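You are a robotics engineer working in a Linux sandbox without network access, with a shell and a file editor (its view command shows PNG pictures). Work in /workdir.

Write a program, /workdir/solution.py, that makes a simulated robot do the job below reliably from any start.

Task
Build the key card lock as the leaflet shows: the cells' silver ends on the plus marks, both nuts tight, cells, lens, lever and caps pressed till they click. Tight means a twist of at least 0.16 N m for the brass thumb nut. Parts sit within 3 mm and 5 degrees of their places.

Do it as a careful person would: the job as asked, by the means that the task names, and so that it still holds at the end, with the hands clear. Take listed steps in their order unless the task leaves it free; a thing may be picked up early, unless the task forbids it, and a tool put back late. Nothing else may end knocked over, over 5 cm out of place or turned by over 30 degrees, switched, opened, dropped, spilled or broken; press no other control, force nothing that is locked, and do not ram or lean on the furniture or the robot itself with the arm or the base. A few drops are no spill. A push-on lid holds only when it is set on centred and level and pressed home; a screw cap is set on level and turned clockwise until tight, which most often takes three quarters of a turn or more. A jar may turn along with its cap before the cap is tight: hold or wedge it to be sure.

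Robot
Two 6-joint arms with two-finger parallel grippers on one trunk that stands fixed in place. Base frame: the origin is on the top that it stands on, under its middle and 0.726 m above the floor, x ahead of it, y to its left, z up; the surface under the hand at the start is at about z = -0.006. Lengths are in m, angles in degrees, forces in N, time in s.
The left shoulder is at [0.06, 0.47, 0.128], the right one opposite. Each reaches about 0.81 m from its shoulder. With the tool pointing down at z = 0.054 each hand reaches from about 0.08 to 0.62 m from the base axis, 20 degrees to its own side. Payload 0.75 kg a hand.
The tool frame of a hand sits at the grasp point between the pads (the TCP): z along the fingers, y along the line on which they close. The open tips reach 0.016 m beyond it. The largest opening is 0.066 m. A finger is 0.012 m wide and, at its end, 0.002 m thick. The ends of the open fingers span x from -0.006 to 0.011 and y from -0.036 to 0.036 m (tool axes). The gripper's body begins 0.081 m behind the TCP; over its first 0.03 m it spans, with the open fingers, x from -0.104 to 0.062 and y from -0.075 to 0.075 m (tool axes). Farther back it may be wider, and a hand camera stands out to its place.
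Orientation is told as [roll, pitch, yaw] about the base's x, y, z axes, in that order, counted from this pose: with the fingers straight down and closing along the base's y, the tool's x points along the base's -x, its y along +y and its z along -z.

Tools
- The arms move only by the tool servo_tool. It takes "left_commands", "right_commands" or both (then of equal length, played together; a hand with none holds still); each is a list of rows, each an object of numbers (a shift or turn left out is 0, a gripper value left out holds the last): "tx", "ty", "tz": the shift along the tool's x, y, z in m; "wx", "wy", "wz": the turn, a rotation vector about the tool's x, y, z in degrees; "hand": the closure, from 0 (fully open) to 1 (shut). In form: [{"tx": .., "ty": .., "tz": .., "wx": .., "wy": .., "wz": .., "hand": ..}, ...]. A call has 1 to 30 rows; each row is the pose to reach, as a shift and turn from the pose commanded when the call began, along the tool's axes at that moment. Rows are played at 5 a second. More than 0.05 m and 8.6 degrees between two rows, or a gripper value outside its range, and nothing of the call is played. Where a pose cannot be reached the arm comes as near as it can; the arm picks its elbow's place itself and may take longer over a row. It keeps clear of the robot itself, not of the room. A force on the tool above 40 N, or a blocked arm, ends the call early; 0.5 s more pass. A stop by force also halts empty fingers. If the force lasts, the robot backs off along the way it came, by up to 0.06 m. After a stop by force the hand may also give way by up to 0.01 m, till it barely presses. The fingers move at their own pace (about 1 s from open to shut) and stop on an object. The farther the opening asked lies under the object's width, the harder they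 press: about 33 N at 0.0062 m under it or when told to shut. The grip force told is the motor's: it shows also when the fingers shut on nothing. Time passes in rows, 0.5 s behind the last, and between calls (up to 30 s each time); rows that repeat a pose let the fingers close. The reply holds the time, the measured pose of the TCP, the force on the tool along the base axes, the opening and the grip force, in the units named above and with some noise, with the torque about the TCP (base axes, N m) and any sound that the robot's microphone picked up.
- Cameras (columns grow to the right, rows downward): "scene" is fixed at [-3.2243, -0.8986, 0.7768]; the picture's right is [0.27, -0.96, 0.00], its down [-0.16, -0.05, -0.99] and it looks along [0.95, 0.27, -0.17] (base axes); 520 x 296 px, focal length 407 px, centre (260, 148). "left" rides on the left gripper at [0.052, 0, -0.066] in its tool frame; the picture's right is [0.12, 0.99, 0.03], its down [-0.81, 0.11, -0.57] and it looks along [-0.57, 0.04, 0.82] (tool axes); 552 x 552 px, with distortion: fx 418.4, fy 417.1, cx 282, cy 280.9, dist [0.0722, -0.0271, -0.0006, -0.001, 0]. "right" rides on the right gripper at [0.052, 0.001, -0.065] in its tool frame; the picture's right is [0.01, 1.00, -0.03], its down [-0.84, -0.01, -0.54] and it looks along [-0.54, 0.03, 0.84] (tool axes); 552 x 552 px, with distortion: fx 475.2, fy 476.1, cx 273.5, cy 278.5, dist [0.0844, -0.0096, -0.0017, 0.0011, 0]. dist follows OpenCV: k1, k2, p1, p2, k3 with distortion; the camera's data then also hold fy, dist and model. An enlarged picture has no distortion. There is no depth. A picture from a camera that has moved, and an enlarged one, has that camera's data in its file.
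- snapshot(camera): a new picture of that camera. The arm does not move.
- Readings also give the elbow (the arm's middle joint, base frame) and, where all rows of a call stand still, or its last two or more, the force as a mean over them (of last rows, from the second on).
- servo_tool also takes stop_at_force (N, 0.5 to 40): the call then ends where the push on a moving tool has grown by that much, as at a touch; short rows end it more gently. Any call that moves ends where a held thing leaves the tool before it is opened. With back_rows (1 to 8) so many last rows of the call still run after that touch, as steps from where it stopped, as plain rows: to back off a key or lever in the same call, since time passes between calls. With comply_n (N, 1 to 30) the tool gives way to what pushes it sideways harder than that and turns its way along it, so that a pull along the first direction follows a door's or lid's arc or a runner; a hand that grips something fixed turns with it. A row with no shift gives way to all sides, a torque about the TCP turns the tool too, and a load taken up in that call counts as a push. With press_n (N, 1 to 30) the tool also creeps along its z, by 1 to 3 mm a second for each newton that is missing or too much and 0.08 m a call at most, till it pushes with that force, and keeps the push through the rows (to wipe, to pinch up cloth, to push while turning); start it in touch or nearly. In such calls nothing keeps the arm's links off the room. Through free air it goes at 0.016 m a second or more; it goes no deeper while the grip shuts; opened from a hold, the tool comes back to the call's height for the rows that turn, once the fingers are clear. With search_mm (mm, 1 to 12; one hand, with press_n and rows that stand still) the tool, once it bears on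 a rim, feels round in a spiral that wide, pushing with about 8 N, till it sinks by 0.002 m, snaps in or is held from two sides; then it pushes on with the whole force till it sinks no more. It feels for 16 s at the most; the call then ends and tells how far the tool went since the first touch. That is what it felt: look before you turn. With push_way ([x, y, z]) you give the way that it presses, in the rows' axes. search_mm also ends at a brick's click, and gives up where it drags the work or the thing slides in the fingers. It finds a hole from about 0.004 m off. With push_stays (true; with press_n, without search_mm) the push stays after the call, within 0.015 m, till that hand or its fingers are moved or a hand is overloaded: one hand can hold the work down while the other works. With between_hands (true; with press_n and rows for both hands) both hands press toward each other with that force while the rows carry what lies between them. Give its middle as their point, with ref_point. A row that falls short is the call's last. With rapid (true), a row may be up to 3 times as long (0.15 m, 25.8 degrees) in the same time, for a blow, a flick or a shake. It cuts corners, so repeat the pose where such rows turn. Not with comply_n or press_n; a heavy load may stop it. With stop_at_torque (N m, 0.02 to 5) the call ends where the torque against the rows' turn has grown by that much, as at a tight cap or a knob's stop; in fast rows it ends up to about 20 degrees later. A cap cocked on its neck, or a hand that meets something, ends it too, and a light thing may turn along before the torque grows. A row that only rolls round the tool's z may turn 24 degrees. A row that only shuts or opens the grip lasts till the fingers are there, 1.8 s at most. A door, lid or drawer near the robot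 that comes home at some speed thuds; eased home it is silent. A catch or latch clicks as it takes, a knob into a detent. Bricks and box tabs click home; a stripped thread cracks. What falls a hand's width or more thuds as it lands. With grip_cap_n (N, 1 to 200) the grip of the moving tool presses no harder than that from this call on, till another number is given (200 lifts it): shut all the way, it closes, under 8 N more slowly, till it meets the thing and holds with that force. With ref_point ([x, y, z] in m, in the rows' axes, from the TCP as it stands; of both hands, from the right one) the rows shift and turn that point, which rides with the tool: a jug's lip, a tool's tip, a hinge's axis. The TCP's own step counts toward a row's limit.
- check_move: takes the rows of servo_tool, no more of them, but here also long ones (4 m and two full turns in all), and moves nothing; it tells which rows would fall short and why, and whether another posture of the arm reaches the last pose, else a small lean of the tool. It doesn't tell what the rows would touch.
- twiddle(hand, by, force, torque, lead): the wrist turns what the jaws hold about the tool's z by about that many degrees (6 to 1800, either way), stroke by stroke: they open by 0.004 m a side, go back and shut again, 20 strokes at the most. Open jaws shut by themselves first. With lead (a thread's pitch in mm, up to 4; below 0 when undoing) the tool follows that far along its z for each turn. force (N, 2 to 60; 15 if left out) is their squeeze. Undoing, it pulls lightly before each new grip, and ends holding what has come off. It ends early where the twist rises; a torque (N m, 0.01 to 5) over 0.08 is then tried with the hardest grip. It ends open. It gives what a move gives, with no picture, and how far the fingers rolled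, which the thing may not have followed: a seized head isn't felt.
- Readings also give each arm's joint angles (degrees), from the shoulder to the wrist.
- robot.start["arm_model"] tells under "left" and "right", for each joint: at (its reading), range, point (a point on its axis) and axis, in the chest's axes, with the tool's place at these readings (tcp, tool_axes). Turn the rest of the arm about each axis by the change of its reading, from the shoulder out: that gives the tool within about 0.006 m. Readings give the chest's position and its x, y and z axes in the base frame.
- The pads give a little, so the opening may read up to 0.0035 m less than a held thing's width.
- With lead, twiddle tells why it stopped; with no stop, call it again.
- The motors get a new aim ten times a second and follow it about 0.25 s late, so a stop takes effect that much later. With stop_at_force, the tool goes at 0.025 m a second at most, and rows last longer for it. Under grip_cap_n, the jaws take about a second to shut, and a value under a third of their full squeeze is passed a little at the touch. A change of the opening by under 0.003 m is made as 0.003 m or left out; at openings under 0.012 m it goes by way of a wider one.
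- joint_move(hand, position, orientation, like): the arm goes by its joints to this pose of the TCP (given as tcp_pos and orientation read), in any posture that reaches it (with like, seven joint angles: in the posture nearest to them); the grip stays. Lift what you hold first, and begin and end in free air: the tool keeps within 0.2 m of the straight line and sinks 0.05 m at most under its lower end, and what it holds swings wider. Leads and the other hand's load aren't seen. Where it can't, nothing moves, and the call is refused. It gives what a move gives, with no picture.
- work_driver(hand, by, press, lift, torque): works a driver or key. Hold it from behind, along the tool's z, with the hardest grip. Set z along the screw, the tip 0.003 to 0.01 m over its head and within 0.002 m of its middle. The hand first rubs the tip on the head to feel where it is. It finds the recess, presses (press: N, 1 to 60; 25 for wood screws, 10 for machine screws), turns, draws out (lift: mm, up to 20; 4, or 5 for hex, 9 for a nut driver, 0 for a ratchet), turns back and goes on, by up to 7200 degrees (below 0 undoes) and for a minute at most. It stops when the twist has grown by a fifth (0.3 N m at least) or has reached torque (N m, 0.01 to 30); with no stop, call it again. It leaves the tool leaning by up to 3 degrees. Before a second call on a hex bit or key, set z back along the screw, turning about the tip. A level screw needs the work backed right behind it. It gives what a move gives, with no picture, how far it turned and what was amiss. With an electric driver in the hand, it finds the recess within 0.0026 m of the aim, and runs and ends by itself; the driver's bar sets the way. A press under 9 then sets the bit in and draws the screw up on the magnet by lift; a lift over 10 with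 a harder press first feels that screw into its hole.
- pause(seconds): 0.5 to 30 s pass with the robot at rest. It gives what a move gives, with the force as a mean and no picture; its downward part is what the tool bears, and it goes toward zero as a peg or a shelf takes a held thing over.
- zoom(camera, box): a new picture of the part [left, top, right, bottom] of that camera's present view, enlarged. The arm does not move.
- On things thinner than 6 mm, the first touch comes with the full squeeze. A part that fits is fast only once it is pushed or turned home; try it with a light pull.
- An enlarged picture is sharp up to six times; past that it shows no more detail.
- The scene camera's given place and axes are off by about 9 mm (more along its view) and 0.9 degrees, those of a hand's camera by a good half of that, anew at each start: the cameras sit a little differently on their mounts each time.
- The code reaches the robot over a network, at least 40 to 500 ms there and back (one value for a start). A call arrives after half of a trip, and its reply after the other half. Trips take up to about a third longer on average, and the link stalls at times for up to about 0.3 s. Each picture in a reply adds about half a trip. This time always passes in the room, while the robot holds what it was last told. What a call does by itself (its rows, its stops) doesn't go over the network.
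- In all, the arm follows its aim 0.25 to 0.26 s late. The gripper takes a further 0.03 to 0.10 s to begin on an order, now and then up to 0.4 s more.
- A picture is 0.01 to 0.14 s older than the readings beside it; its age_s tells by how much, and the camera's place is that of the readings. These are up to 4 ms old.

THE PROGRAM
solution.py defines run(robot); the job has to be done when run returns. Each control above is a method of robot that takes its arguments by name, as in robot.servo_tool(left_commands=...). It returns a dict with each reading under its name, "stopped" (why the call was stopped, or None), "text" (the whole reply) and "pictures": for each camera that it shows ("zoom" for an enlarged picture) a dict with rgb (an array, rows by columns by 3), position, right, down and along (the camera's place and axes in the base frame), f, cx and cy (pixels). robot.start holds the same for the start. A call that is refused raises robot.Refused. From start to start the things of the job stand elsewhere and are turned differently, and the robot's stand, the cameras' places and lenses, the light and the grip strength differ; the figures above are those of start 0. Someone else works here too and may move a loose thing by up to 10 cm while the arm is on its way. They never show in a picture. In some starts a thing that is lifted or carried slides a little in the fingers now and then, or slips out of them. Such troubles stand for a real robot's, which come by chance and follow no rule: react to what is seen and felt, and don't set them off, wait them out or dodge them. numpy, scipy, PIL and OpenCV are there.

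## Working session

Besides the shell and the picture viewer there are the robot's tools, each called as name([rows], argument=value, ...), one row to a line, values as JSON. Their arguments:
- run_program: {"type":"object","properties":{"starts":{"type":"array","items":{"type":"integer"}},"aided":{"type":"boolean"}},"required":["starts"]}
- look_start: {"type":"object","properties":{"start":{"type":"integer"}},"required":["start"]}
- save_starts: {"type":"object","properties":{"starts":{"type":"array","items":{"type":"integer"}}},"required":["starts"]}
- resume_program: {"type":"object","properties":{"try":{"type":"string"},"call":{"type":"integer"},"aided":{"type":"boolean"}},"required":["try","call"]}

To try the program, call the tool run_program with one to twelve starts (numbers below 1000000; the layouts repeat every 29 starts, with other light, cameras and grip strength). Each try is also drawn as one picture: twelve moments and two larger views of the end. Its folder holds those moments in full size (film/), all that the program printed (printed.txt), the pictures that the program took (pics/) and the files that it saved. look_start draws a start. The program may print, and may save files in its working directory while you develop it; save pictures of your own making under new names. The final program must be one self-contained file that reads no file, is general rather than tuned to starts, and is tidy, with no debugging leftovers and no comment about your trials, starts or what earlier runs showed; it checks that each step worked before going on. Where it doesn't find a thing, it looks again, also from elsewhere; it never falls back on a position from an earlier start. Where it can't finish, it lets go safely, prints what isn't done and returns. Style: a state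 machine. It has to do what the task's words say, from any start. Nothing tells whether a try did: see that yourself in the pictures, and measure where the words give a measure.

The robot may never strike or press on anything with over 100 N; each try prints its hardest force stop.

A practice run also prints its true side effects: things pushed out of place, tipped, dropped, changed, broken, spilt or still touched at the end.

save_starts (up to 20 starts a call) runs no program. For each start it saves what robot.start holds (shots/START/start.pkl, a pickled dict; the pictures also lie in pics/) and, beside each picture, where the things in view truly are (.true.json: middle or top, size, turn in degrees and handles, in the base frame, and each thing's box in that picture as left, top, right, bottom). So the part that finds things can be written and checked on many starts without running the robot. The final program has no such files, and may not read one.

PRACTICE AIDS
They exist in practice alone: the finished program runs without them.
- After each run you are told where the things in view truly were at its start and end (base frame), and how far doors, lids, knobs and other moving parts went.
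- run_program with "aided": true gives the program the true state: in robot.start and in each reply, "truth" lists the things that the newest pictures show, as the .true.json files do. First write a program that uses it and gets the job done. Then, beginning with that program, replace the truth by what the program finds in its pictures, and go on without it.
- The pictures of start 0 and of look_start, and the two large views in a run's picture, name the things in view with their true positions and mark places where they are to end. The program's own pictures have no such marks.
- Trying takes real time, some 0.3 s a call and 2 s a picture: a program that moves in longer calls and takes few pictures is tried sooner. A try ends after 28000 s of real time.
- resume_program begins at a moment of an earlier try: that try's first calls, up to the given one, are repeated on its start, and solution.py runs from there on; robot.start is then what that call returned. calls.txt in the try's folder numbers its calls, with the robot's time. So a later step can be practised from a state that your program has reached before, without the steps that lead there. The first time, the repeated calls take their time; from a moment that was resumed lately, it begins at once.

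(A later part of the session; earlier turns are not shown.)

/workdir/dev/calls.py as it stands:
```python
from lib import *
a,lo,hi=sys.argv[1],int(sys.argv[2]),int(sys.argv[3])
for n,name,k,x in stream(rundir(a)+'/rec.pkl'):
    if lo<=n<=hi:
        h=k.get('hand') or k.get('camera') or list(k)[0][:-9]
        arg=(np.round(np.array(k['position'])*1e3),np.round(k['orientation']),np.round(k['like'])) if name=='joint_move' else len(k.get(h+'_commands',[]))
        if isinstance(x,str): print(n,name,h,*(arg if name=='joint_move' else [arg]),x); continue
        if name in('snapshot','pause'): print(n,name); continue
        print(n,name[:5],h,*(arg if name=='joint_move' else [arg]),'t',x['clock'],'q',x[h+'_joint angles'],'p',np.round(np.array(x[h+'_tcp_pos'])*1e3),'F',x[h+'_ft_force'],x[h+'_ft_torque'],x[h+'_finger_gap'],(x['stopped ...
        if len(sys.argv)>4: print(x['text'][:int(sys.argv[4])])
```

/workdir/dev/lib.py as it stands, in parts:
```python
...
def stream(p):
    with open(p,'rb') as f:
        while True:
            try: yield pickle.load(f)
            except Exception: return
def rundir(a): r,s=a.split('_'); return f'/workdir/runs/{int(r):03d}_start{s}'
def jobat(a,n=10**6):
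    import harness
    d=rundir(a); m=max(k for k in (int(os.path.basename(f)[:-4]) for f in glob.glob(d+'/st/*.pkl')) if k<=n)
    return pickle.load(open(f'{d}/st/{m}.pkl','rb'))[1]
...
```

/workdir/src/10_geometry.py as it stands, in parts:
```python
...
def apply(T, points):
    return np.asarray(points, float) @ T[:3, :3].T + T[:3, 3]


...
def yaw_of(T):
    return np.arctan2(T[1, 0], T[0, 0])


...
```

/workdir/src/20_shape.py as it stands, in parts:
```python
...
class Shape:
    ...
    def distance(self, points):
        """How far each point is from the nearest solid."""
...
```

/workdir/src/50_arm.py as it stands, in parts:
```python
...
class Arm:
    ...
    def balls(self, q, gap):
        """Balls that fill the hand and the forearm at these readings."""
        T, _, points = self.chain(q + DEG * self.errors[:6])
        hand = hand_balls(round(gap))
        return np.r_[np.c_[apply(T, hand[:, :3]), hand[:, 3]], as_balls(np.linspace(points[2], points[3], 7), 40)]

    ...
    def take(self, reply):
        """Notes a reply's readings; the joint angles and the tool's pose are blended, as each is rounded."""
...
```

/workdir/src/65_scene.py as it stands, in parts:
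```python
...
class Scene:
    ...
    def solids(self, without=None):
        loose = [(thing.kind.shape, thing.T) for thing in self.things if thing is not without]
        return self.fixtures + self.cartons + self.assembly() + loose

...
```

View /workdir/view/a.png

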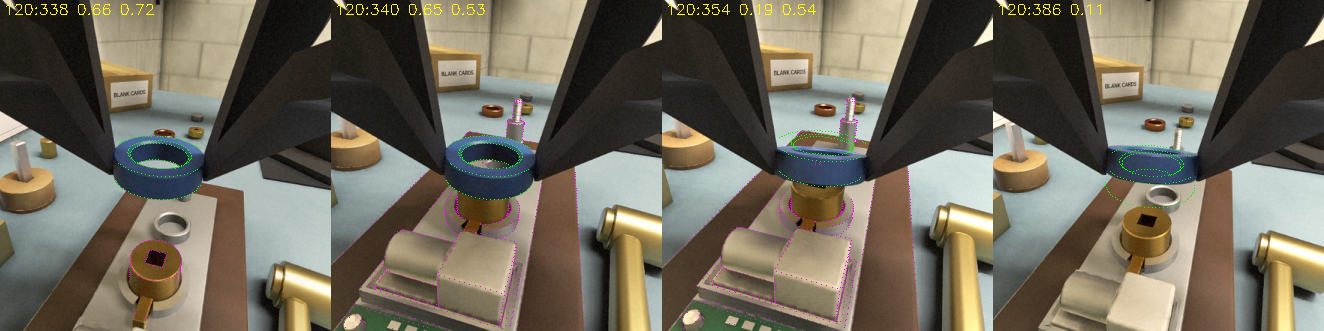

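```bash
cd /workdir/dev; sed -n 75,88p ../src/45_parts.py; python calls.py 34_120 443 450 | cut -c1-200; python calls.py 34_120 86 90 | cut -c1-200; cat > q.py <<'E'
from lib import *
job=jobat('34_120',445); sc=job.scene; arm=job.arms[0]; print(sc.lock[:3,3],yaw_of(sc.lock)/DEG)
R={n:x for n,name,k,x in stream(rundir('34_120')+'/rec.pkl') if n in(443,446,447)}
Q=[]
for n in R: arm.take(R[n]); Q.append(arm.q)
for q in np.linspace(Q[1],Q[2],9):
    b=arm.balls(q,66); print((q/DEG).round(),[(i,round(d.min()),b[d.argmin()].round().tolist()) for i,(s,T) in enumerate(sc.solids()) for d in [s.distance(apply(inv(T),b[:,:3]))-b[:,3]] if d.min()<25])
E
python q.py
```

```text
def stand_shape():
    """The robot's own feet and camera pole, in the base frame."""
    s = Shape().tube(52, -15, 72, edges="").tube(26, 0, 700, at=turn(-Y * 7 * DEG), edges="")
    for y in (-470, 470):
        s.tube(92, -15, 14, at=shift(60, y), edges="").tube(72, 0, 95, at=shift(60, y), edges="")
        s.box(-150, 60, y - 75, y + 75, -15, 70, "")
    return s


def walls_shape():
    """The walls behind the table and to its left, in the lock's frame."""
    return Shape().box(-1200, 1200, 452, 900, -200, 900, "").box(-1200, -770, -900, 900, -200, 900, "")


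443 snapshot
444 joint left [331. 516. 207.] [-4. -1. 57.] [-11. -18.   0. 113.   2.  82.  45.] t 719.8 q [-11.3, -16.1, 0.0, 112.3, 2.6, 82.4, 44.9] p [334. 516. 201.] F [4.0, 0.7, 1.2] [-0.06, 0.05, 0.04] 0.066 
445 snapshot
446 joint left [306. 520. 267.] [-1. -1. 56.] [-11. -21.   0. 104.  -0.  95.  45.] t 721.7 q [-11.4, -20.1, 0.0, 105.2, 0.1, 94.8, 44.9] p [307. 520. 256.] F [0.5, 0.4, -2.3] [-0.03, -0.07, -0.01] 0.0
447 joint left [206. 555. 202.] [ -1.   4. 156.] [-33. -39.   0. 128.   3.  88. 123.] t 723.5 q [-32.9, -37.7, 0.0, 128.2, 2.5, 87.9, 122.8] p [206. 555. 200.] F [2.0, 1.8, 2.5] [-0.05, 0.1, 0.03] 0.0
448 snapshot
449 joint left [272. 397. 261.] [-2. 10. 23.] [ 12. -21.   0. 106.   8. 102.  37.] t 726.5 q [11.7, -21.4, 0.0, 106.7, 8.0, 101.8, 37.0] p [270. 399. 258.] F [-2.1, 0.4, -2.7] [0.04, -0.1, 0.03] 0.066
450 joint left [271. 398. 208.] [-2. 10. 24.] [ 12. -22.   0. 116.   8.  92.  36.] t 727.5 q [11.9, -21.5, 0.0, 115.8, 7.9, 92.5, 35.9] p [271. 398. 210.] F [0.5, -0.2, 2.2] [0.0, 0.1, -0.02] 0.066  
86 joint left [291. 548. 260.] [-3. -3. 21.] [-21. -24.   0. 107.   3.  93.   0.] t 105.7 q [-20.5, -22.2, 0.0, 107.0, 2.5, 93.4, 0.3] p [294. 548. 256.] F [3.1, 0.7, 2.2] [0.03, 0.07, 0.01] 0.066  
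87 snapshot
88 joint left [295. 549. 309.] [-2. -2. 20.] [-21. -20.   0.  95.   3. 103.   0.] t 107.2 q [-20.6, -20.6, 0.0, 96.3, 2.5, 102.6, 0.3] p [294. 549. 305.] F [-2.7, -0.7, -1.5] [0.04, -0.04, 0.0] 0.066 
89 joint left [178. 508. 255.] [ -2.   3. 121.] [-22. -46.   0. 121.   2. 102.  99.] t 109.2 q [-21.8, -45.2, 0.0, 121.3, 2.5, 102.5, 98.8] p [179. 508. 254.] F [2.3, 0.3, 2.2] [-0.07, 0.05, -0.04] 0.
90 snapshot
[ 240.98 -103.3    28.85] -91.70695160519695Traceback (most recent call last):
  File "/workdir/dev/q.py", line 5, in <module>
    for n in R: arm.take(R[n]); Q.append(arm.q)
                ~~~~~~~~^^^^^^
  File "/workdir/src/50_arm.py", line 197, in take
    self.gap = 1e3 * reply[f"{self.name}_finger_gap"]
                     ~~~~~^^^^^^^^^^^^^^^^^^^^^^^^^^^
KeyError: 'left_finger_gap'
```

```bash
cd /workdir; wc -l src/*; cat src/00_head.py src/10_geometry.py src/20_shape.py
```

```text
    12 src/00_head.py
   102 src/10_geometry.py
   143 src/20_shape.py
   234 src/30_view.py
    60 src/40_lock.py
    88 src/45_parts.py
   400 src/50_arm.py
   154 src/55_kit.py
    72 src/60_calibration.py
   317 src/65_scene.py
    89 src/67_stray.py
   219 src/70_plan.py
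   678 src/80_job.py
  2568 total
"""Builds the key card lock. Lengths are in mm and angles in radians, except at the robot's interface."""
import enum
import functools
import itertools
import operator
from dataclasses import dataclass, field

import cv2
import numpy as np
from scipy.optimize import least_squares, linear_sum_assignment
from scipy.spatial.transform import Rotation

# ---------------------------------------------------------------- geometry

DEG, TURN = np.pi / 180, 2 * np.pi
X, Y, Z = np.eye(3)
norm = np.linalg.norm
first, price = operator.itemgetter(0), operator.attrgetter("cost")


def unit(v):
    return v / np.maximum(norm(v, axis=-1, keepdims=True), 1e-12)


def wrap(angle, period=TURN):
    return (angle + period / 2) % period - period / 2


def rot(vector):
    return cv2.Rodrigues(np.asarray(vector, float))[0]


def rotvec(R):
    return Rotation.from_matrix(R[:3, :3]).as_rotvec()


def pose(R=None, p=(0, 0, 0)):
    T = np.eye(4)
    if R is not None:
        T[:3, :3] = R
    T[:3, 3] = p
    return T


def shift(x=0.0, y=0.0, z=0.0):
    return pose(p=(x, y, z))


def turn(vector, about=(0, 0, 0)):
    R = rot(vector)
    return pose(R, about - R @ np.asarray(about, float))


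def inv(T):
    return pose(T[:3, :3].T, -T[:3, :3].T @ T[:3, 3])


def apply(T, points):
    return np.asarray(points, float) @ T[:3, :3].T + T[:3, 3]


def step(twist):
    """The pose given by a shift and a rotation vector."""
    return pose(rot(twist[3:]), twist[:3])


def twist_of(T):
    return np.r_[T[:3, 3], rotvec(T)]


def adjoint(T):
    """Carries a small shift and turn from the frame T into the frame that T is given in."""
    R = T[:3, :3]
    return np.block([[R, np.cross(T[:3, 3], R.T).T], [0 * R, R]])


def yaw_of(T):
    return np.arctan2(T[1, 0], T[0, 0])


def tilt_of(T):
    return np.arccos(np.clip(T[2, 2], -1, 1))


def spread(xy, z, tilt, yaw):
    """Standard deviations of a pose, given in mm and degrees."""
    return np.array([xy, xy, z, tilt * DEG, tilt * DEG, yaw * DEG])


def leeway(T, frame, sigma):
    """The covariance of the pose T in its own frame, from deviations given in another frame."""
    carry = adjoint(inv(T) @ frame)
    return carry @ np.diag(np.square(sigma)) @ carry.T


def attitudes(count):
    """Rotations spread evenly over all there are, and those that lay an axis upright."""
    s = np.arange(count) + 0.5
    a, b, small, large = TURN * s / 2 ** 0.5, TURN * s / 1.533751, np.sqrt(s / count), np.sqrt(1 - s / count)
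    even = Rotation.from_quat(np.c_[small * np.sin(a), small * np.cos(a), large * np.sin(b), large * np.cos(b)])
    return [*even.as_matrix(), *(rot(Z * yaw * DEG) @ rot(face * np.pi / 2)
                                 for yaw in range(0, 360, 10) for face in (0 * X, X, -X, Y, -Y, 2 * X))]


def lattice(centre, reach, pitch):
    """The points of a grid that reaches so far from the centre along each axis."""
    return centre + np.stack(np.meshgrid(*(np.arange(-r, r + 0.1, pitch) for r in reach)), -1).reshape(-1, 3)


def level(T):
    """The frame with the base's axes at the place of T."""
    return shift(*T[:3, 3])


# ---------------------------------------------------------------- shapes

ALONG_X = pose(rot(Y * np.pi / 2))
ALONG_Y = pose(rot(-X * np.pi / 2))


class Shape:
    """A thing's edges, and the boxes and tubes that hide them."""

    def __init__(self, pitch=1.5):
        self.pitch = pitch
        self.points = np.zeros((0, 3))
        self.tangents = np.zeros((0, 3))
        self.radii = np.zeros(0)
        self.boxes = []
        self.tubes = []

    def _add(self, points, tangents, radius=0.0):
        self.points = np.vstack([self.points, points])
        self.tangents = np.vstack([self.tangents, np.broadcast_to(tangents, points.shape)])
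        self.radii = np.r_[self.radii, np.broadcast_to(radius, len(points))]
        return self

    def line(self, a, b, radius=0.0):
        """A straight edge; with a radius, one outline of the cylinder round it."""
        a, b = np.array(a, float), np.array(b, float)
        count = max(1, int(norm(b - a) / self.pitch + 0.37))
        return self._add(a + np.outer((np.arange(count) + 0.5) / count, b - a), unit(b - a), radius)

    def rect(self, x0, x1, y0, y1, z):
        corners = [(x0, y0, z), (x1, y0, z), (x1, y1, z), (x0, y1, z)]
        for k in range(4):
            self.line(corners[k - 1], corners[k])
        return self

    def circle(self, radius, z, at=np.eye(4), gap=0.0):
        count = max(8, int(2 * np.pi * radius / self.pitch))
        a = (np.pi - gap) * (2 * (np.arange(count) + 0.5) / count - 1)
        points = np.c_[radius * np.cos(a), radius * np.sin(a), np.full(count, z)]
        return self._add(apply(at, points), np.c_[-np.sin(a), np.cos(a), 0 * a] @ at[:3, :3].T)

    def box(self, x0, x1, y0, y1, z0, z1, edges="tsb"):
        """A solid box with its top, side and bottom edges."""
        self.boxes.append((np.eye(4), np.array([x0, y0, z0]), np.array([x1, y1, z1])))
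        if "t" in edges:
            self.rect(x0, x1, y0, y1, z1)
        if "b" in edges:
            self.rect(x0, x1, y0, y1, z0)
        if "s" in edges:
            for x, y in itertools.product((x0, x1), (y0, y1)):
                self.line((x, y, z0), (x, y, z1))
        return self

    def tube(self, radius, z0, z1, bore=0.0, at=np.eye(4), edges="tsb", gap=0.0):
        """A solid or bored cylinder with its top, side and bottom edges."""
        self.tubes.append((inv(at), radius, bore, z0, z1))
        if "t" in edges:
            self.circle(radius, z1, at, gap)
        if "b" in edges:
            self.circle(radius, z0, at, gap)
        if "s" in edges:
            for side in (-1, 1):
                self.line(apply(at, (0, 0, z0)), apply(at, (0, 0, z1)), side * radius)
        return self

    def join(self, other, T=np.eye(4), edges=True):
        back = inv(T)
        self.boxes += [(frame @ back, *rest) for frame, *rest in other.boxes]
        self.tubes += [(frame @ back, *rest) for frame, *rest in other.tubes]
        if edges:
            self._add(apply(T, other.points), other.tangents @ T[:3, :3].T, other.radii)
        return self

    def scaled(self, k):
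        other = Shape(self.pitch)._add(self.points * k, self.tangents, self.radii * k)
        other.boxes, other.tubes = ([(pose(frame[:3, :3], frame[:3, 3] * k), *(size * k for size in sizes))
                                     for frame, *sizes in solids] for solids in (self.boxes, self.tubes))
        return other

    def outline(self, eye):
        """The edge points as they lie when seen from the eye."""
        toward = eye - self.points
        toward -= self.tangents * np.sum(toward * self.tangents, 1, keepdims=True)
        cos = np.minimum(np.abs(self.radii) / np.maximum(norm(toward, axis=1), 1e-6), 1)
        toward = unit(toward)
        return (self.points + toward * (np.abs(self.radii) * cos)[:, None]
                + np.cross(self.tangents, toward) * (self.radii * np.sqrt(1 - cos ** 2))[:, None])

    def hides(self, points, eye, grow=-0.15):
        """Which points have one of the solids between them and the eye."""
        hidden = np.zeros(len(points), bool)
        for frame, low, high in self.boxes:
            p = apply(frame, points)
            d = apply(frame, eye) - p + 1e-9
            a, b = (low - grow - p) / d, (high + grow - p) / d
            hidden |= np.maximum(np.minimum(a, b).max(1), 0) < np.minimum(np.maximum(a, b).min(1), 1)
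        for frame, radius, bore, z0, z1 in self.tubes:
            p = apply(frame, points)
            d = apply(frame, eye) - p + 1e-9
            a, b = (z0 - grow - p[:, 2]) / d[:, 2], (z1 + grow - p[:, 2]) / d[:, 2]
            t0, t1 = np.maximum(np.minimum(a, b), 0), np.minimum(np.maximum(a, b), 1)
            p, d = p[:, :2], d[:, :2]
            nearest = np.clip(-np.sum(p * d, 1) / np.sum(d * d, 1), t0, t1)
            r0, r1, least = (norm(p + d * t[:, None], axis=1) for t in (t0, t1, nearest))
            hidden |= (t0 < t1) & (least < radius + grow) & (np.maximum(r0, r1) > bore - grow)
        return hidden

    def distance(self, points):
        """How far each point is from the nearest solid."""
        least = np.full(len(points), 1e4)
        for frame, low, high in self.boxes:
            p = apply(frame, points)
            out = np.maximum(low - p, p - high)
            least = np.minimum(least, norm(np.maximum(out, 0), axis=1) + np.minimum(out.max(1), 0))
        for frame, radius, bore, z0, z1 in self.tubes:
            p = apply(frame, points)
            r = norm(p[:, :2], axis=1)
            out = np.c_[np.maximum(r - radius, bore - r) if bore else r - radius,
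                        np.maximum(z0 - p[:, 2], p[:, 2] - z1)]
            least = np.minimum(least, norm(np.maximum(out, 0), axis=1) + np.minimum(out.max(1), 0))
        return least

    def corners(self):
        """The corners of boxes round all solids."""
        spans = self.boxes + [(frame, (-r, -r, z0), (r, r, z1)) for frame, r, _, z0, z1 in self.tubes]
        return np.vstack([apply(inv(frame), list(itertools.product(*zip(low, high)))) for frame, low, high in spans])

    def bounds(self):
        return self.corners.min(0), self.corners.max(0)

    @property
    def middle(self):
        return self.points.mean(0)

    def core(self):
        """Points spread through the solids."""
        points = np.random.default_rng(0).uniform(*self.bounds, (6000, 3))
        return points[self.distance(points) < -1.5][:150]
```

```bash
cd /workdir; cat src/80_job.py | head -420
```

```text
# ---------------------------------------------------------------- the job

class State(enum.Enum):
    FIND_LOCK, CALIBRATE, SURVEY, CHOOSE, SEARCH, HUNT, SIGHT, INSPECT, PICK, SET_DOWN = range(10)
    CARRY, LINE_UP, PUSH, PRESS, TIGHTEN, CHECK, REGRIP, RECOVER, FINISH, DONE = range(10, 20)


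# Views of the lock: place along it, distance, and the tool's yaw, pitch and roll.
LOCK_VIEWS = ((110, 255, 0, 10, 0), (120, 195, -75, 0, 0), (90, 225, -130, 25, 0), (80, 185, -20, 25, -20),
              (110, 215, 60, 5, -15), (120, 175, 10, -10, 10), (50, 165, -30, 0, 0))
SURVEY_POINTS = ((40, 170), (130, 20), (380, 60), (280, 230), (530, 260), (560, 450), (380, 560), (150, 600),
                 (300, 400), (130, 320))
MOST_SETBACKS = 14
ROUGHLY, CLOSELY = spread(2, 1.5, 0.3, 0.4), spread(0.3, 0.3, 0.1, 0.1)
NUT_TORQUE = 0.22
SHAKE = [DEG * np.array([0, 0, 0, 0.5 * np.cos(a), 0.6 * np.sin(a), 0.6 * np.cos(1.7 * a)]) for a in np.arange(6) * 1.3]


@dataclass
class Effort:
    """What has been tried for the present seat, and the places that are still to be looked at."""
    setbacks: int = 0
    detours: int = 0
    searches: int = 0
    misses: int = 0
    flaws: int = 0
    fallen: bool = False
    leads: list = field(default_factory=list)
    visited: list = field(default_factory=list)


class Job:
    """The state machine. Each state is a method that returns the next state."""

    def __init__(self, robot):
        self.robot = robot
        self.arms = left, right = [Arm(robot, name) for name in ("left", "right")]
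        self.arm, left.other, right.other = left, right, left
        self.calibration = self.scene = self.seat = self.move = None
        self.held = self.lock = self.goal = None
        self.views, self.effort = [], Effort()

    def run(self, state=State.FIND_LOCK):
        while state is not State.DONE and self.effort.setbacks < MOST_SETBACKS + 5:
            note(state, self)
            try:
                state = getattr(self, state.name.lower())()
            except (Setback, self.robot.Refused) as setback:
                note("SETBACK", setback)
                print(f"{state.name.lower()}: {setback}")
                self.effort.setbacks += 1
                state = State.RECOVER
        undone = [seat.kind.name for seat in self.scene.seats if not seat.done] if self.scene else ["all parts"]
        print(f"Not fitted: {', '.join(undone)}." if undone else "The lock is built.")

    # Getting about.

    def load(self):
        """Points of the held part in the tool's frame."""
        if self.held is None:
            return NO_POINTS
        shape = self.move.thing.kind.shape
        return apply(self.held, np.r_[shape.points[::10], shape.core[:20]])

    def park(self, arm):
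        self.travel(arm, tool_pose((250, 440 * arm.side, 230), 0))

    def use(self, arm):
        """Makes this the working arm, with the other one out of its way."""
        if arm is not self.arm:
            self.park(self.arm)
            self.arm = arm

    def travel(self, arm, T):
        q = arm.reach(T)
        stops = plan_route(self.scene, arm, q, self.load()) if self.scene else [q]
        if self.held is not None:
            arm.ease(stops)
            return
        for q in stops:
            if self.scene and not may_hurry(self.scene, arm, q):
                arm.ease([q])
                continue
            for here in np.linspace(arm.q, q, 2 + int(abs(q[0] - arm.q[0]) / 1.3))[1:]:
                arm.swing(here)

    def visit(self, arm, poses):
        """A picture from the first of the poses that the arm can take with room to spare, or None."""
        for T in poses:
            q = arm.joints_for(T)
            if q is None or q[2] < 12 * DEG or self.scene and room_cost(self.scene, arm, q, WIDEST, margin=12) > 2:
                continue
            try:
                self.travel(arm, T)
            except self.robot.Refused:
                continue
            if arm.gap < 55:
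                arm.fingers(WIDEST)
            return arm.look()
        return None

    def obscured(self, arm, T, point):
        """Whether something stands between the point and the camera at this pose of the tool."""
        eye = (T @ arm.mount)[:3, 3]
        sight = as_balls(np.linspace(point + 35 * unit(eye - point), eye, 20))
        return self.scene.clearance(sight, None, 6) < 6 or not arm.sees_past(T, point)

    def look_at(self, point, distance, turned=0.0, unlike=()):
        """A picture of a point, by the nearer arm if it can, from another side than some earlier views."""
        sides = [unit(view.camera[:3, 3] - point) for view in unlike]
        for arm in sorted(self.arms, key=lambda arm: norm(arm.shoulder - point) - 80 * (arm is self.arm)):
            poses = [arm.gaze(point, part * distance, arm.bearing(point) + turned + arm.side * yaw * DEG, pitch * DEG)
                     for part in (1, 0.85, 1.3) for yaw in (0, 60, -60, 110, -110) for pitch in (10, 0, 22, -12, -25)]
            poses = [T for T in poses if posture_cost(arm, T) < 12
                     and all(unit((T @ arm.mount)[:3, 3] - point) @ side < np.cos(40 * DEG) for side in sides)]
            if poses:
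                self.use(arm)
                if view := self.visit(arm, sorted(poses, key=lambda T: self.obscured(arm, T, point))):
                    return view
        return None

    def look_round(self, point, distance, count, turned=0.0):
        """Up to count pictures of a point from different sides."""
        views = []
        while len(views) < count and (view := self.look_at(point, distance, turned, views)):
            views.append(view)
        return views

    # Getting to know the arms and the table.

    def find_lock(self):
        """Each arm looks for the lock from afar."""
        self.views, self.calibration = [], None
        for arm in self.arms:
            arm.errors = Calibration.ARM_MEAN
            self.park(arm)
        for arm in self.arms[::-1]:
            self.use(arm)
            middle = self.calibration.lock[:3, 3] if self.calibration else np.array([270, 0, 26])
            for point in middle + np.array([(0, 0, 0), (-30, 90, 0), (40, -90, 0), (60, 60, 0), (-30, -60, 0)]):
                view = self.visit(arm, [arm.gaze(point, far, 0, 22 * DEG, -24 * DEG * arm.side) for far in (415, 380)])
                if view is None:
                    continue
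                arm.register(view, 25)
                fit = search_lock(view, point)
                note("  lock", fit.score)
                if fit.score > 0.45:
                    T = view.camera @ fit.T
                    self.calibration = self.calibration or Calibration(self.arms, pose(rot(Z * yaw_of(T)), (*T[:2, 3], 26)))
                    self.calibration.add(arm, fit, view.q)
                    self.calibration.refine()
                    self.views.append((arm, view))
                    break
            else:
                raise Setback("the lock is not in sight")
        return State.CALIBRATE

    def calibrate(self):
        """Each arm looks at the lock from many sides and at its own fingers."""
        known = self.calibration
        for arm in self.arms:
            self.use(arm)
            s, sightings = arm.side, 0
            for x, distance, yaw, pitch, roll in LOCK_VIEWS:
                view = self.visit(arm, [arm.gaze(apply(known.lock, (-s * (x + more), 0, 10)), distance,
                                                 s * yaw * DEG, pitch * DEG, s * roll * DEG) for more in (0, 30, 60)])
                if view is None:
                    continue
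                arm.register(view, 20)
                T = inv(view.camera) @ known.lock
                T[:3, 3] /= known.scale
                fit = fit_lock(view, T)
                note("  lock", fit.score, known.scale)
                if fit.score > 0.41:
                    known.add(arm, fit, view.q)
                    self.views.append((arm, view))
                    sightings += 1
            if sightings < 4:
                raise Setback("the lock was seen too seldom")
            self.travel(arm, tool_pose((330, s * 330, 200), 0))
            for gap in (42, 58):
                arm.fingers(gap)
                self.sight_fingers(arm)
        known.refine()
        for arm, view in self.views:
            arm.register(view)
        note("  calibration", known.values)
        self.scene = Scene(known.lock, known.scale, [self.bay_turn(bay) for bay in BAYS])
        return State.SURVEY

    def sight_fingers(self, arm):
        view, shape = arm.look(), finger_shape(arm.gap)
        view.blocked[:] = 0
        found = view.search(shape, [shift(z=z) @ inv(arm.mount) for z in (-6, -3, 0, 3, 6)], 30, keep=4)
        fit = max((view.fit(shape, shift(*offset / view.focal * 85) @ T, spread(4, 4, 1, 1)) for _, T, offset in found),
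                  key=lambda fit: fit.score)
        note("  fingers", fit.score, twist_of(arm.mount @ fit.T) / spread(1, 1, 1, 1))
        if fit.score > 0.55:
            self.calibration.add(arm, fit)

    def bay_turn(self, bay):
        """How a cell is turned in this bay, by which end has the red plus mark."""
        patch = np.array(list(itertools.product(np.linspace(-3, 3, 7), np.linspace(-3, 3, 7), [2.3]))) + (*bay, 0)
        ends = [apply(self.calibration.lock, self.calibration.scale * (patch + x * X)) for x in (13.7, -13.7)]
        redder = sum(np.subtract(*(np.percentile(view.colours(end)[:, 0], 85) for end in ends))
                     for _, view in self.views if view.sees(np.vstack(ends)).all())
        note("  bay", redder)
        return 0.0 if redder >= 0 else np.pi

    def survey(self):
        """Looks over the whole table."""
        scene, views = self.scene, []
        scene.find_leaflet([view for _, view in self.views])
        for arm in self.arms[::-1]:
            self.use(arm)
            arm.fingers(WIDEST)
            point = apply(scene.lock, (0, 240, 60))
            views.append(self.visit(arm, [arm.gaze(point, far, -arm.side * yaw * DEG, -15 * DEG)
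                                          for far in (520, 470) for yaw in (22, 35, 48)]))
            views += [self.look_at(np.array([x, arm.side * y, scene.table]), 360) for x, y in SURVEY_POINTS]
        views = [view for view in views if view]
        overviews = [view for _, view in self.views[:2]]
        scene.find_leaflet(views + overviews)
        scene.find_cartons(views)
        scene.find_cover(overviews + views[:1], scene.lock @ shift(y=140), 100)
        for view in views:
            scene.scan(view)
        self.views = []
        return State.CHOOSE

    # Finding and fetching the next part.

    def choose(self):
        """Takes the next seat in the leaflet's order and plans the carry of a part for it."""
        scene = self.scene
        seat = next((seat for seat in scene.seats if not seat.done), None)
        if seat is None:
            return State.FINISH
        if seat is not self.seat:
            self.seat, self.effort = seat, Effort()
            for arm in self.arms:
                arm.shunned.clear()
        effort, self.move = self.effort, Move(200)
        for thing in scene.named(seat.kind.name):
            doubt = 150 * max(0.58 - thing.score, 0)
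            trusted = thing.sure or not thing.kind.scattered or thing.examined and (thing.score > 0.5 or not effort.leads)
            if (thing.perched if effort.fallen else trusted) and doubt + 4 < self.move.cost:
                move = plan_move(scene, self.arms, thing, seat, 14 + 8 * min(effort.detours, 3))
                move.cost += doubt
                self.move = min(self.move, move, key=price)
        note("  plan", seat.kind.name, self.move)
        if self.move.arm is None:
            return State.HUNT if effort.fallen else State.SEARCH
        return State.SIGHT if self.move.seat and seat.kind.name == "cover" else State.INSPECT

    def search(self):
        """Looks closely at what may be the part, then where it may have gone, then over the table from other sides."""
        scene, kind, effort = self.scene, self.seat.kind, self.effort
        doubtful = [thing for thing in scene.things if thing.kind.scattered and not scene.certain(thing)
                    and not thing.examined and (thing.kind is kind or not effort.leads)
                    and all(norm(thing.place - place) > 20 for place in effort.visited)]
        focus = max(doubtful, key=lambda thing: thing.guesses.get(kind, [0])[0], default=None)
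        if focus:
            focus.examined = True
            effort.visited.append(focus.place)
        elif not effort.leads:
            self.widen_search()
            if effort.fallen:
                return State.HUNT
        point = np.r_[focus.place[:2] if focus else effort.leads.pop(0), scene.table]
        if view := self.look_at(point, 220 if focus else 300, (0, 35, -35)[effort.searches] * DEG):
            scene.scan(view, focus, effort.searches > 0)
            if kind.name == "cover":
                scene.find_cover([view], pose(scene.lock[:3, :3], point), 200)
        return State.CHOOSE

    def widen_search(self):
        """Notes to look over the whole table once more; after two such rounds the part is taken to have tumbled."""
        effort, side = self.effort, self.arm.side
        effort.searches, effort.visited = effort.searches + 1, []
        effort.fallen |= effort.searches > 2
        aside = 40 * (effort.searches - 1) * np.array([-1, (-1) ** effort.searches])
        effort.leads = [thing.place[:2] for thing in self.scene.things if self.seat.kind in thing.guesses]
        effort.leads += [(x, way * y) + aside for way in (side, -side) for x, y in SURVEY_POINTS]

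    def hunt(self):
        """Looks for a fallen part from several sides, first from afar and then closely."""
        scene, kind, effort = self.scene, self.seat.kind, self.effort
        if not effort.leads:
            if effort.searches > 1:
                return State.FINISH
            self.widen_search()
        point = np.r_[effort.leads.pop(0), scene.table + 15]
        scene.things = [thing for thing in scene.things if not thing.perched
                        and (thing.kind is not kind or thing.sure or norm(thing.place - point) > 30)]
        for distance, count, enough in ((250, 3, 0.3), (160, 4, 0.4)):
            views = self.look_round(point, distance, count, 20 * DEG * effort.setbacks)
            hunt = Hunt(scene, views, kind, point)
            merit, T = hunt.best(hunt.places() if distance > 200 else [point]) if views else (0, None)
            if merit < enough:
                return State.HUNT
            point = apply(T, kind.shape.middle)
        inward = min((arm.shoulder - point for arm in self.arms), key=norm)
        if kind.reversible and T[:3, 2] @ (3 * Z + unit(inward)) < 0:
            T = T @ turn(np.pi * X, np.mean(kind.shape.bounds, 0))
        scene.expect(kind, T, perched=True)
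        return State.CHOOSE

    def lose(self, *places, fallen=True):
        """Forgets the part that was being fetched, and notes to look for it at these places and round the first."""
        effort, self.held, self.seat.found = self.effort, None, None
        self.scene.things = [thing for thing in self.scene.things if thing is not self.move.thing]
        effort.searches, effort.visited, effort.fallen = 0, [], fallen and self.seat.kind.name != "cover"
        rings = ((160, 6), (320, 10)) if fallen else ((90, 4),)
        around = [places[0] + far * rot(Z * k * TURN / count) @ X for far, count in rings for k in range(count)]
        effort.leads = [place[:2] for place in (*places, *around) if self.scene.inland(place) > -40]

    def sight(self):
        """The held cover will fill the picture, so the empty hand sights the lock from where it will put it."""
        arm = self.move.arm
        self.use(arm)
        tool = shift(z=self.seat.depth) @ self.move.target.T @ self.move.grip.T
        self.travel(arm, shift(z=40) @ tool)
        arm.fingers(WIDEST)
        if not self.move.thing.perched:
            arm.glide(shift(z=5) @ tool)
        self.locate(arm.look())
        return State.INSPECT

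    def inspect(self):
        """Takes a close look at the part from above its grip, and goes on if the plan still holds."""
        scene, move = self.scene, self.move
        arm, thing, kind = move.arm, move.thing, move.thing.kind
        self.use(arm)
        self.travel(arm, arm.backed(move.source.T @ move.grip.T, HOVER))
        if arm.gap < max(45, move.source.gap - 2):
            arm.fingers(max(50, move.source.gap))
        view = arm.look()
        screens = scene.screens(view, thing.place, 200, thing)
        if kind.name == "cover" or thing.perched or view.sees(apply(thing.T, kind.shape.core)).mean() < 0.85:
            score, thing.T = view.track(kind.shape, thing.T, level(thing.T), spread(4, 1.5, 0.4, 1), screens, 30)
            seen = score > (0.28 if thing.perched else 0.35)
        else:
            scene.scan(view, min(scene.things, key=lambda other: norm(other.place - thing.place) + 20 * (not other.kind.scattered)))
            seen = thing in scene.things
        if not seen:
            self.lose(thing.place, fallen=thing.perched)
            raise Setback(f"the {kind.name} is not where it was")
        T = kind.nearest(thing.T, move.source.T)
        moved = twist_of(inv(move.source.T) @ T)
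        note("  seen", thing.kind.name, thing.score, moved / spread(1, 1, 1, 1))
        thing.examined = True
        if thing.kind is kind and norm(moved[:3]) < 20 and norm(moved[3:]) < 20 * DEG:
            hold = Station(scene, thing, T).room(arm, move.grip, T)
            if hold.cost + posture_cost(arm, T @ move.grip.T) < (1.3 + self.effort.setbacks) * (move.source.cost + 6):
                move.source = hold
                return State.PICK
        raise Setback(f"the {kind.name} needs another grip")

    def pick(self):
        """Grips the part, lifts it, and sees how it lies in the fingers."""
        move, arm = self.move, self.arm
        thing, kind, grip = move.thing, move.thing.kind, move.grip
        arm.fingers(move.source.gap)
        arm.glide(arm.backed(move.source.T @ grip.T, 22))
        view = arm.look()
        sigma = spread(2, 1, 0.5, 0.5 if kind.name == "cover" else 2)
        score, T = view.track(kind.shape, move.source.T, level(thing.T), sigma, self.scene.screens(view, thing.place, 25, thing))
        note("  close", score, twist_of(inv(move.source.T) @ T) / spread(1, 1, 1, 1))
        if score < 0.25:
            raise Setback(f"the {kind.name} has moved")
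        thing.T, tool = T, T @ grip.T
        arm.approach(tool, PAD, move.source.gap - grip.width < 12 or kind.name == "nut")
        arm.fingers(0)
        self.held = inv(arm.tool) @ T
        note("  gripped", arm.gap, grip.width, twist_of(self.held @ grip.T) / spread(1, 1, 1, 1), arm.force)
        self.held = squeezed(self.held, grip)
        if not grip.width - 5 < arm.gap < grip.width + 4:
            self.lose(thing.place, fallen=thing.perched)
            arm.fingers(move.source.gap)
            raise Setback(f"the fingers missed the {kind.name}")
        self.scene.things.remove(thing)
        arm.rise(48)
        self.watch_load(arm.look())
        return State.CARRY if move.seat else State.SET_DOWN

    def watch_load(self, view):
        """Makes sure that the part is still held, and notes how."""
        kind, arm = self.move.thing.kind, self.arm
        if arm.gap < self.move.grip.width - 5:
            raise Setback(f"the {kind.name} slipped out")
        sigma = np.array([1.5, 0.4, 1.0, 0.7 * DEG, 2.5 * DEG, 2.5 * DEG])
        score, T = view.track(kind.shape, arm.tool @ self.held, arm.tool @ shift(*PAD), sigma, reach=25)
        held = kind.nearest(inv(arm.tool) @ T, self.held)
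        note("  held", score, arm.gap, twist_of(held @ self.move.grip.T) / spread(1, 1, 1, 1))
        if score > 0.25:
            self.held = held

    def let_go(self):
        self.held = None
        self.arm.fingers(self.move.target.gap)

    def set_down(self):
        """Puts the part on the table, to take it again in another way."""
        move, arm = self.move, self.arm
        T = move.target.T
        self.travel(arm, shift(z=40) @ T @ inv(self.held))
        self.watch_load(arm.look())
        tool = T @ inv(self.held)
        arm.glide(shift(z=3) @ tool)
        arm.land(PAD, apply(tool, PAD)[2] - 1, 1.0)
        note("  down", twist_of(inv(tool) @ arm.tool) / spread(1, 1, 1, 1), arm.force)
        if move.grip.tipped is not None and T[2, 2] > 0.9:
            T = T @ inv(move.grip.tipped)
        if move.thing.perched:
            self.lose(T[:3, 3])
        else:
            self.scene.expect(move.thing.kind, T)
        self.let_go()
        arm.glide(shift(*-arm.tool[:3, 2] * (28, 28, 16)) @ arm.tool)
```

```bash
cd /workdir; sed -n 420,680p src/80_job.py
```

```text
        arm.glide(shift(*-arm.tool[:3, 2] * (28, 28, 16)) @ arm.tool)
        arm.rise(35)
        self.effort.detours += 1
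        return State.CHOOSE

    # Fitting it.

    def locate(self, view, again=False):
        """Notes the lock's pose and the seat's as this picture shows them; again, if the arm has hardly moved."""
        scene, seat, host = self.scene, self.seat, self.seat.host
        lock, sigma, reach = (self.lock, CLOSELY, 0) if again else (scene.lock, ROUGHLY, 12)
        screens = [(thing.kind.shape, thing.T) for thing in scene.things if thing.perched]
        screens += [] if self.held is None else [(seat.kind.shape, self.arm.tool @ self.held)]
        screens += [] if seat.found is None else [(seat.kind.shape, lock @ seat.found)]
        score, lock = view.track(scene.built(seat), lock, lock @ seat.T, sigma, screens, reach)
        if score < 0.25:
            raise Setback("the lock is not seen as expected")
        shape, found, meant = (host.kind.shape, host.found, host.T) if host else (scene.body, np.eye(4), np.eye(4))
        screens += [(other, lock @ inv(scene.lock) @ T) for other, T in scene.assembly(seat) if other is not shape]
        mouth = seat.T[:3, 3] + seat.depth * Z
        wobble = 1.5 if seat.kind.name == "lever" and not again else 0.1
        fine, T = view.track(shape, lock @ found, lock @ shift(*mouth), spread(0.5 + wobble, 0.2, wobble, 0.2), screens)
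        T = T if fine > 0.25 else lock @ found
        if host:
            host.found = inv(lock) @ T
        aside = apply(T @ inv(meant), mouth) - apply(lock, mouth)
        note("  located", score, fine, apply(lock, mouth) - apply(scene.lock, mouth), aside)
        self.lock, self.goal = lock, shift(*aside[:2]) @ lock @ inv(scene.lock) @ self.move.target.T

    def carry(self):
        """Brings the part over its seat, so that the camera sees both."""
        arm, blind = self.arm, self.seat.kind.name == "cover"
        above = shift(z=self.seat.depth + (42 if blind else 28)) @ self.move.target.T @ inv(self.held)
        asides = (T for T in (above @ shift(x) for x in (-25, -15, -7) if not blind)
                  if posture_cost(arm, T) < posture_cost(arm, above) + 8
                  and room_cost(self.scene, arm, arm.reach(T), arm.gap, margin=5) < 2)
        self.travel(arm, next(asides, above))
        view = arm.look()
        self.watch_load(view)
        if not blind:
            self.locate(view)
        return State.LINE_UP

    def line_up(self):
        """Lines the part up with its seat by sight and lowers it on to it; after misses, a little to the side."""
        arm, seat, blind = self.arm, self.seat, self.seat.kind.name == "cover"
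        arm.glide(shift(z=seat.depth + 5) @ self.goal @ inv(self.held))
        view = arm.look()
        self.watch_load(view)
        if not blind:
            self.locate(view, again=True)
        k = max(self.effort.misses - 1, 0) % 8
        tool = shift(*0.7 * k ** 0.5 * rot(2.4 * k * Z) @ X + seat.depth * Z) @ self.goal @ inv(self.held)
        point, keyed = self.held[:3, 3], len(seat.kind.yaws(1)) > 1
        arm.trim(tool, point, 0.35, (0.12 if blind else 0.7) * DEG if keyed else np.inf)
        arm.sounds = ""
        arm.land(point, apply(tool, point)[2] - 1, 1.0)
        return State.PUSH

    def push(self):
        """Pushes the part down while shaking it, harder and harder, till it clicks or is home."""
        arm, seat = self.arm, self.seat
        tool, point = self.goal @ inv(self.held), self.held[:3, 3]
        most, home, entered = {"click": (32, -3.5, 3), "thread": (8, 8, 9), "": (10, 1, 3)}[seat.fastening]
        seat.found, force, last = seat.T, 2.0, np.inf
        while True:
            miss = apply(arm.tool, point) - apply(tool, point)
            note("  push", force, miss, rotvec(arm.tool @ inv(tool)) / DEG, arm.force, arm.gap)
            seat.fastened |= "snap" in arm.sounds
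            force = force + 2 + force / 3 if last - miss[2] < 1 else force if last - miss[2] < 2 else 2.0
            if seat.fastened or miss[2] < home or force > most:
                break
            last = miss[2]
            arm.bear(shift(z=max(miss[2] - (2 if force > 2 else 5), -0.5)) @ tool, point, force, SHAKE * (force > 2))
        if not seat.fastened and miss[2] > entered:
            seat.found = None
            arm.relax()
            self.effort.misses += 1
            if self.effort.misses % 4 == 0:
                raise Setback(f"the {seat.kind.name} does not enter its seat")
            return State.LINE_UP
        arm.relax()
        self.let_go()
        arm.rise(40)
        if seat.fastened or not seat.fastening:
            return State.CHECK
        return State.TIGHTEN if seat.fastening == "thread" else State.PRESS

    def press(self):
        """Presses with the fingertips on a part that has not clicked in the grip; the lever is first drawn true."""
        seat = self.seat
        tops = [seat.T @ tool_pose(seat.kind.shape.bounds[1] * Z, yaw) @ shift(*-TIP) for yaw in (0, np.pi)]
        arm, top = min(itertools.product(self.arms, tops), key=lambda way: posture_cost(way[0], self.lock @ way[1]))
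        self.use(arm)
        self.travel(arm, shift(z=40) @ self.scene.lock @ top)
        arm.fingers(50)
        score, found = self.measure(arm.look())
        if score < 0.3:
            return State.CHECK
        tool, arm.sounds = self.lock @ top, ""
        aside = apply(self.lock @ found @ inv(seat.T) @ top, TIP) - apply(tool, TIP)
        arm.fingers(5 if seat.kind.name == "cell" else 12.5)
        arm.approach(shift(*aside + 6 * Z) @ tool, TIP, True)
        arm.land(TIP, apply(tool, TIP)[2] + aside[2] - 1, 2.0)
        for _ in range(4 * (seat.kind.name == "lever")):
            arm.bear(tool, TIP, 2, SHAKE)
            askew = yaw_of(self.measure(arm.look())[1])
            note("  askew", askew / DEG, arm.force)
            if abs(askew) < 1.2 * DEG or "snap" in arm.sounds:
                break
            tool = tool @ turn(Z * 1.2 * askew, TIP)
        for force in (4, 8, 15, 22, 27, 31, 35):
            arm.bear(tool, TIP, force, SHAKE)
            note("  press", force, apply(arm.tool, TIP) - apply(tool, TIP), arm.force)
            if "snap" in arm.sounds:
                break
        seat.fastened = "snap" in arm.sounds
        arm.relax()
        arm.rise(40)
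        return State.CHECK

    def tighten(self):
        """Runs the nut down with the wrist, stroke by stroke, and twists it till the torque shows that it is tight."""
        stud, width, point, ends = self.move.target.T[:3, 3], self.move.grip.width, TIP * Z, np.array([-162, 162]) * DEG
        arm = min(self.arms, key=lambda arm: norm(arm.shoulder - stud))
        self.use(arm)
        self.travel(arm, tool_pose(stud + 65 * Z, arm.bearing(stud)))
        arm.fingers(width + 12)
        self.locate(arm.look())
        height, stopped, arm.sounds = 7.5, False, ""
        for _ in range(10):
            arm.roll(ends[0])
            tool = tool_pose(self.goal[:3, 3] + height * Z + point, yaw_of(arm.tool) + np.pi)
            if norm((apply(tool, point) - apply(arm.tool, point)) * (1, 1, 0.6)) > 1.5:
                arm.approach(tool, point, True)
            arm.fingers(0 if stopped else width - 4)
            if arm.squeeze < 3 or arm.gap < width - 6:
                raise Setback("the fingers missed the nut")
            if stopped and arm.roll(arm.aim[5] + 30 * DEG, 1.5, NUT_TORQUE):
                self.seat.fastened = "crack" not in arm.sounds
                note("  tight", arm.q[5] / DEG, arm.sounds)
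                break
            if height > 4:
                height -= 1
                arm.land(point, apply(arm.tool, point)[2] - 1)
            stopped = arm.roll(ends[1], 12, 0.1)
            note("  stroke", stopped, arm.q[5] / DEG, apply(arm.tool, point) - self.goal[:3, 3], arm.reply[f"{arm.name}_ft_torque"], arm.force, arm.gap, arm.squeeze)
            arm.fingers(width + 9)
        arm.fingers(width + 9)
        arm.rise(40)
        return State.CHECK

    def measure(self, view):
        """The score of the fitted part in a picture, and its pose in the lock."""
        scene, seat = self.scene, self.seat
        self.locate(view)
        meant = self.lock @ seat.T
        screens = [(shape, self.lock @ inv(scene.lock) @ T) for shape, T in scene.assembly(seat)]
        starts = [shift(z=z) for z in np.arange(0, seat.depth + 2, 4)]
        starts += [shift(z=droop / 4) @ turn(X * droop * DEG, -13 * Z) for droop in (5, 9, 13) if seat.kind.name == "lever"]
        tried = [view.track(seat.kind.shape, meant @ start, meant, spread(1, 1.5, 2, 3), screens) for start in starts]
        score, T = max(tried, key=lambda found: found[0] + 0.04 * (found is tried[0]))
        T = seat.kind.nearest(T, meant)
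        if seat.kind.name == "cell" and scene.reversed(view, T):
            T = T @ turn(Z * np.pi)
        note("  measured", score, twist_of(inv(meant) @ T) / spread(1, 1, 1, 1))
        return score, inv(self.lock) @ T

    def check(self):
        """Measures from two sides how the part sits; the long cover at both its ends."""
        seat, kind, middle, effort = self.seat, self.seat.kind, self.seat.kind.shape.middle, self.effort
        meant, found = self.scene.lock @ seat.T, []
        point = apply(meant, middle)
        for focus in (middle - 140 * X, middle + 140 * X) if kind.name == "cover" else [middle]:
            for view in self.look_round(apply(meant, focus), 175, 2, 25 * DEG * effort.flaws):
                found.append((*self.measure(view), unit((inv(meant) @ view.camera)[:3, 3] - focus)))
        if not found:
            raise Setback(f"the {kind.name} cannot be looked at")
        score, T, _ = max(found, key=first)
        found = [(inv(seat.T) @ T, np.eye(3) - 0.97 * np.outer(sight, sight)) for part, T, sight in found if part > 0.65 * score]
        miss = np.linalg.solve(sum(across for _, across in found) + 0.04 * np.eye(3),
                               sum(across @ (apply(off, middle) - middle) for off, across in found))
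        turned = min((rotvec(off) for off, _ in found), key=norm)
        note("  sits", kind.name, score, miss, turned / DEG, seat.fastened)
        error = max(norm(miss) / 2.6, norm(turned) / (4.5 * DEG))
        if score > 0.3 and seat.fastened == bool(seat.fastening) and error < (1.4 if seat.fastened and effort.flaws else 1):
            seat.done, seat.found = True, seat.T
            return State.CHOOSE
        effort.flaws += 1
        if effort.flaws > 7:
            return State.FINISH
        if effort.flaws < 1 + (score < 0.3 or error < 1.5 and not seat.fastening) + 2 * seat.fastened:
            return State.CHECK
        seat.fastened = False
        if score < 0.3:
            self.lose(point)
        elif seat.fastening == "thread" and norm(miss[:2]) < 2:
            return State.TIGHTEN
        elif miss[2] < seat.depth - 2 and norm(turned) < 12 * DEG and effort.flaws % 2:
            seat.found = T
            return State.REGRIP
        else:
            self.lose(point)
            self.scene.expect(kind, self.lock @ T, perched=True)
        return State.CHOOSE

    def regrip(self):
        """Takes hold of a part that is in its seat but not home."""
        arm, move, seat = self.move.arm, self.move, self.seat
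        self.use(arm)
        self.travel(arm, shift(z=HOVER) @ move.target.T @ move.grip.T)
        arm.fingers(move.target.gap)
        self.locate(arm.look())
        T = seat.kind.nearest(self.lock @ seat.found, self.goal)
        arm.glide(shift(z=15) @ T @ move.grip.T)
        arm.approach(T @ move.grip.T, PAD, True)
        arm.fingers(0)
        self.held, arm.sounds = squeezed(inv(arm.tool) @ T, move.grip), ""
        self.watch_load(arm.look())
        return State.PUSH

    # Trouble, and the end.

    def recover(self):
        """Gets the arm into free air and picks the job up again."""
        arm, move, effort = self.arm, self.move, self.effort
        way = np.array([arm.tool[:3, 3], arm.true_pose(arm.before)[:3, 3]])
        seated = self.seat is not None and self.seat.found is not None and not self.seat.done
        if seated:
            self.held = None
            self.seat.fastened |= self.seat.fastening == "click" and "snap" in arm.sounds
        elif self.held is not None:
            arm.fingers(0)
            if arm.gap < move.grip.width - 5:
                self.lose(*np.linspace(*way, 1 + int(norm(way[1] - way[0]) / 90)))
        if self.held is None and arm.squeeze > 3:
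            arm.fingers(arm.gap + 9)
        if arm.tool[2, 3] < 130:
            arm.rise(30)
        if self.held is not None:
            self.watch_load(arm.look())
            if effort.setbacks >= MOST_SETBACKS or effort.setbacks % 3 == 0 and move.thing.kind.rests and not move.thing.perched:
                move.seat, move.target = None, move.source
            return State.CARRY if move.seat else State.SET_DOWN
        if effort.setbacks >= MOST_SETBACKS:
            return State.FINISH
        if self.scene is None:
            return State.FIND_LOCK
        return State.SURVEY if self.views else State.CHECK if seated else State.CHOOSE

    def finish(self):
        """Clears the hands."""
        self.park(self.arm)
        return State.DONE


def run(robot):
    cv2.setNumThreads(1)
    Job(robot).run()
```

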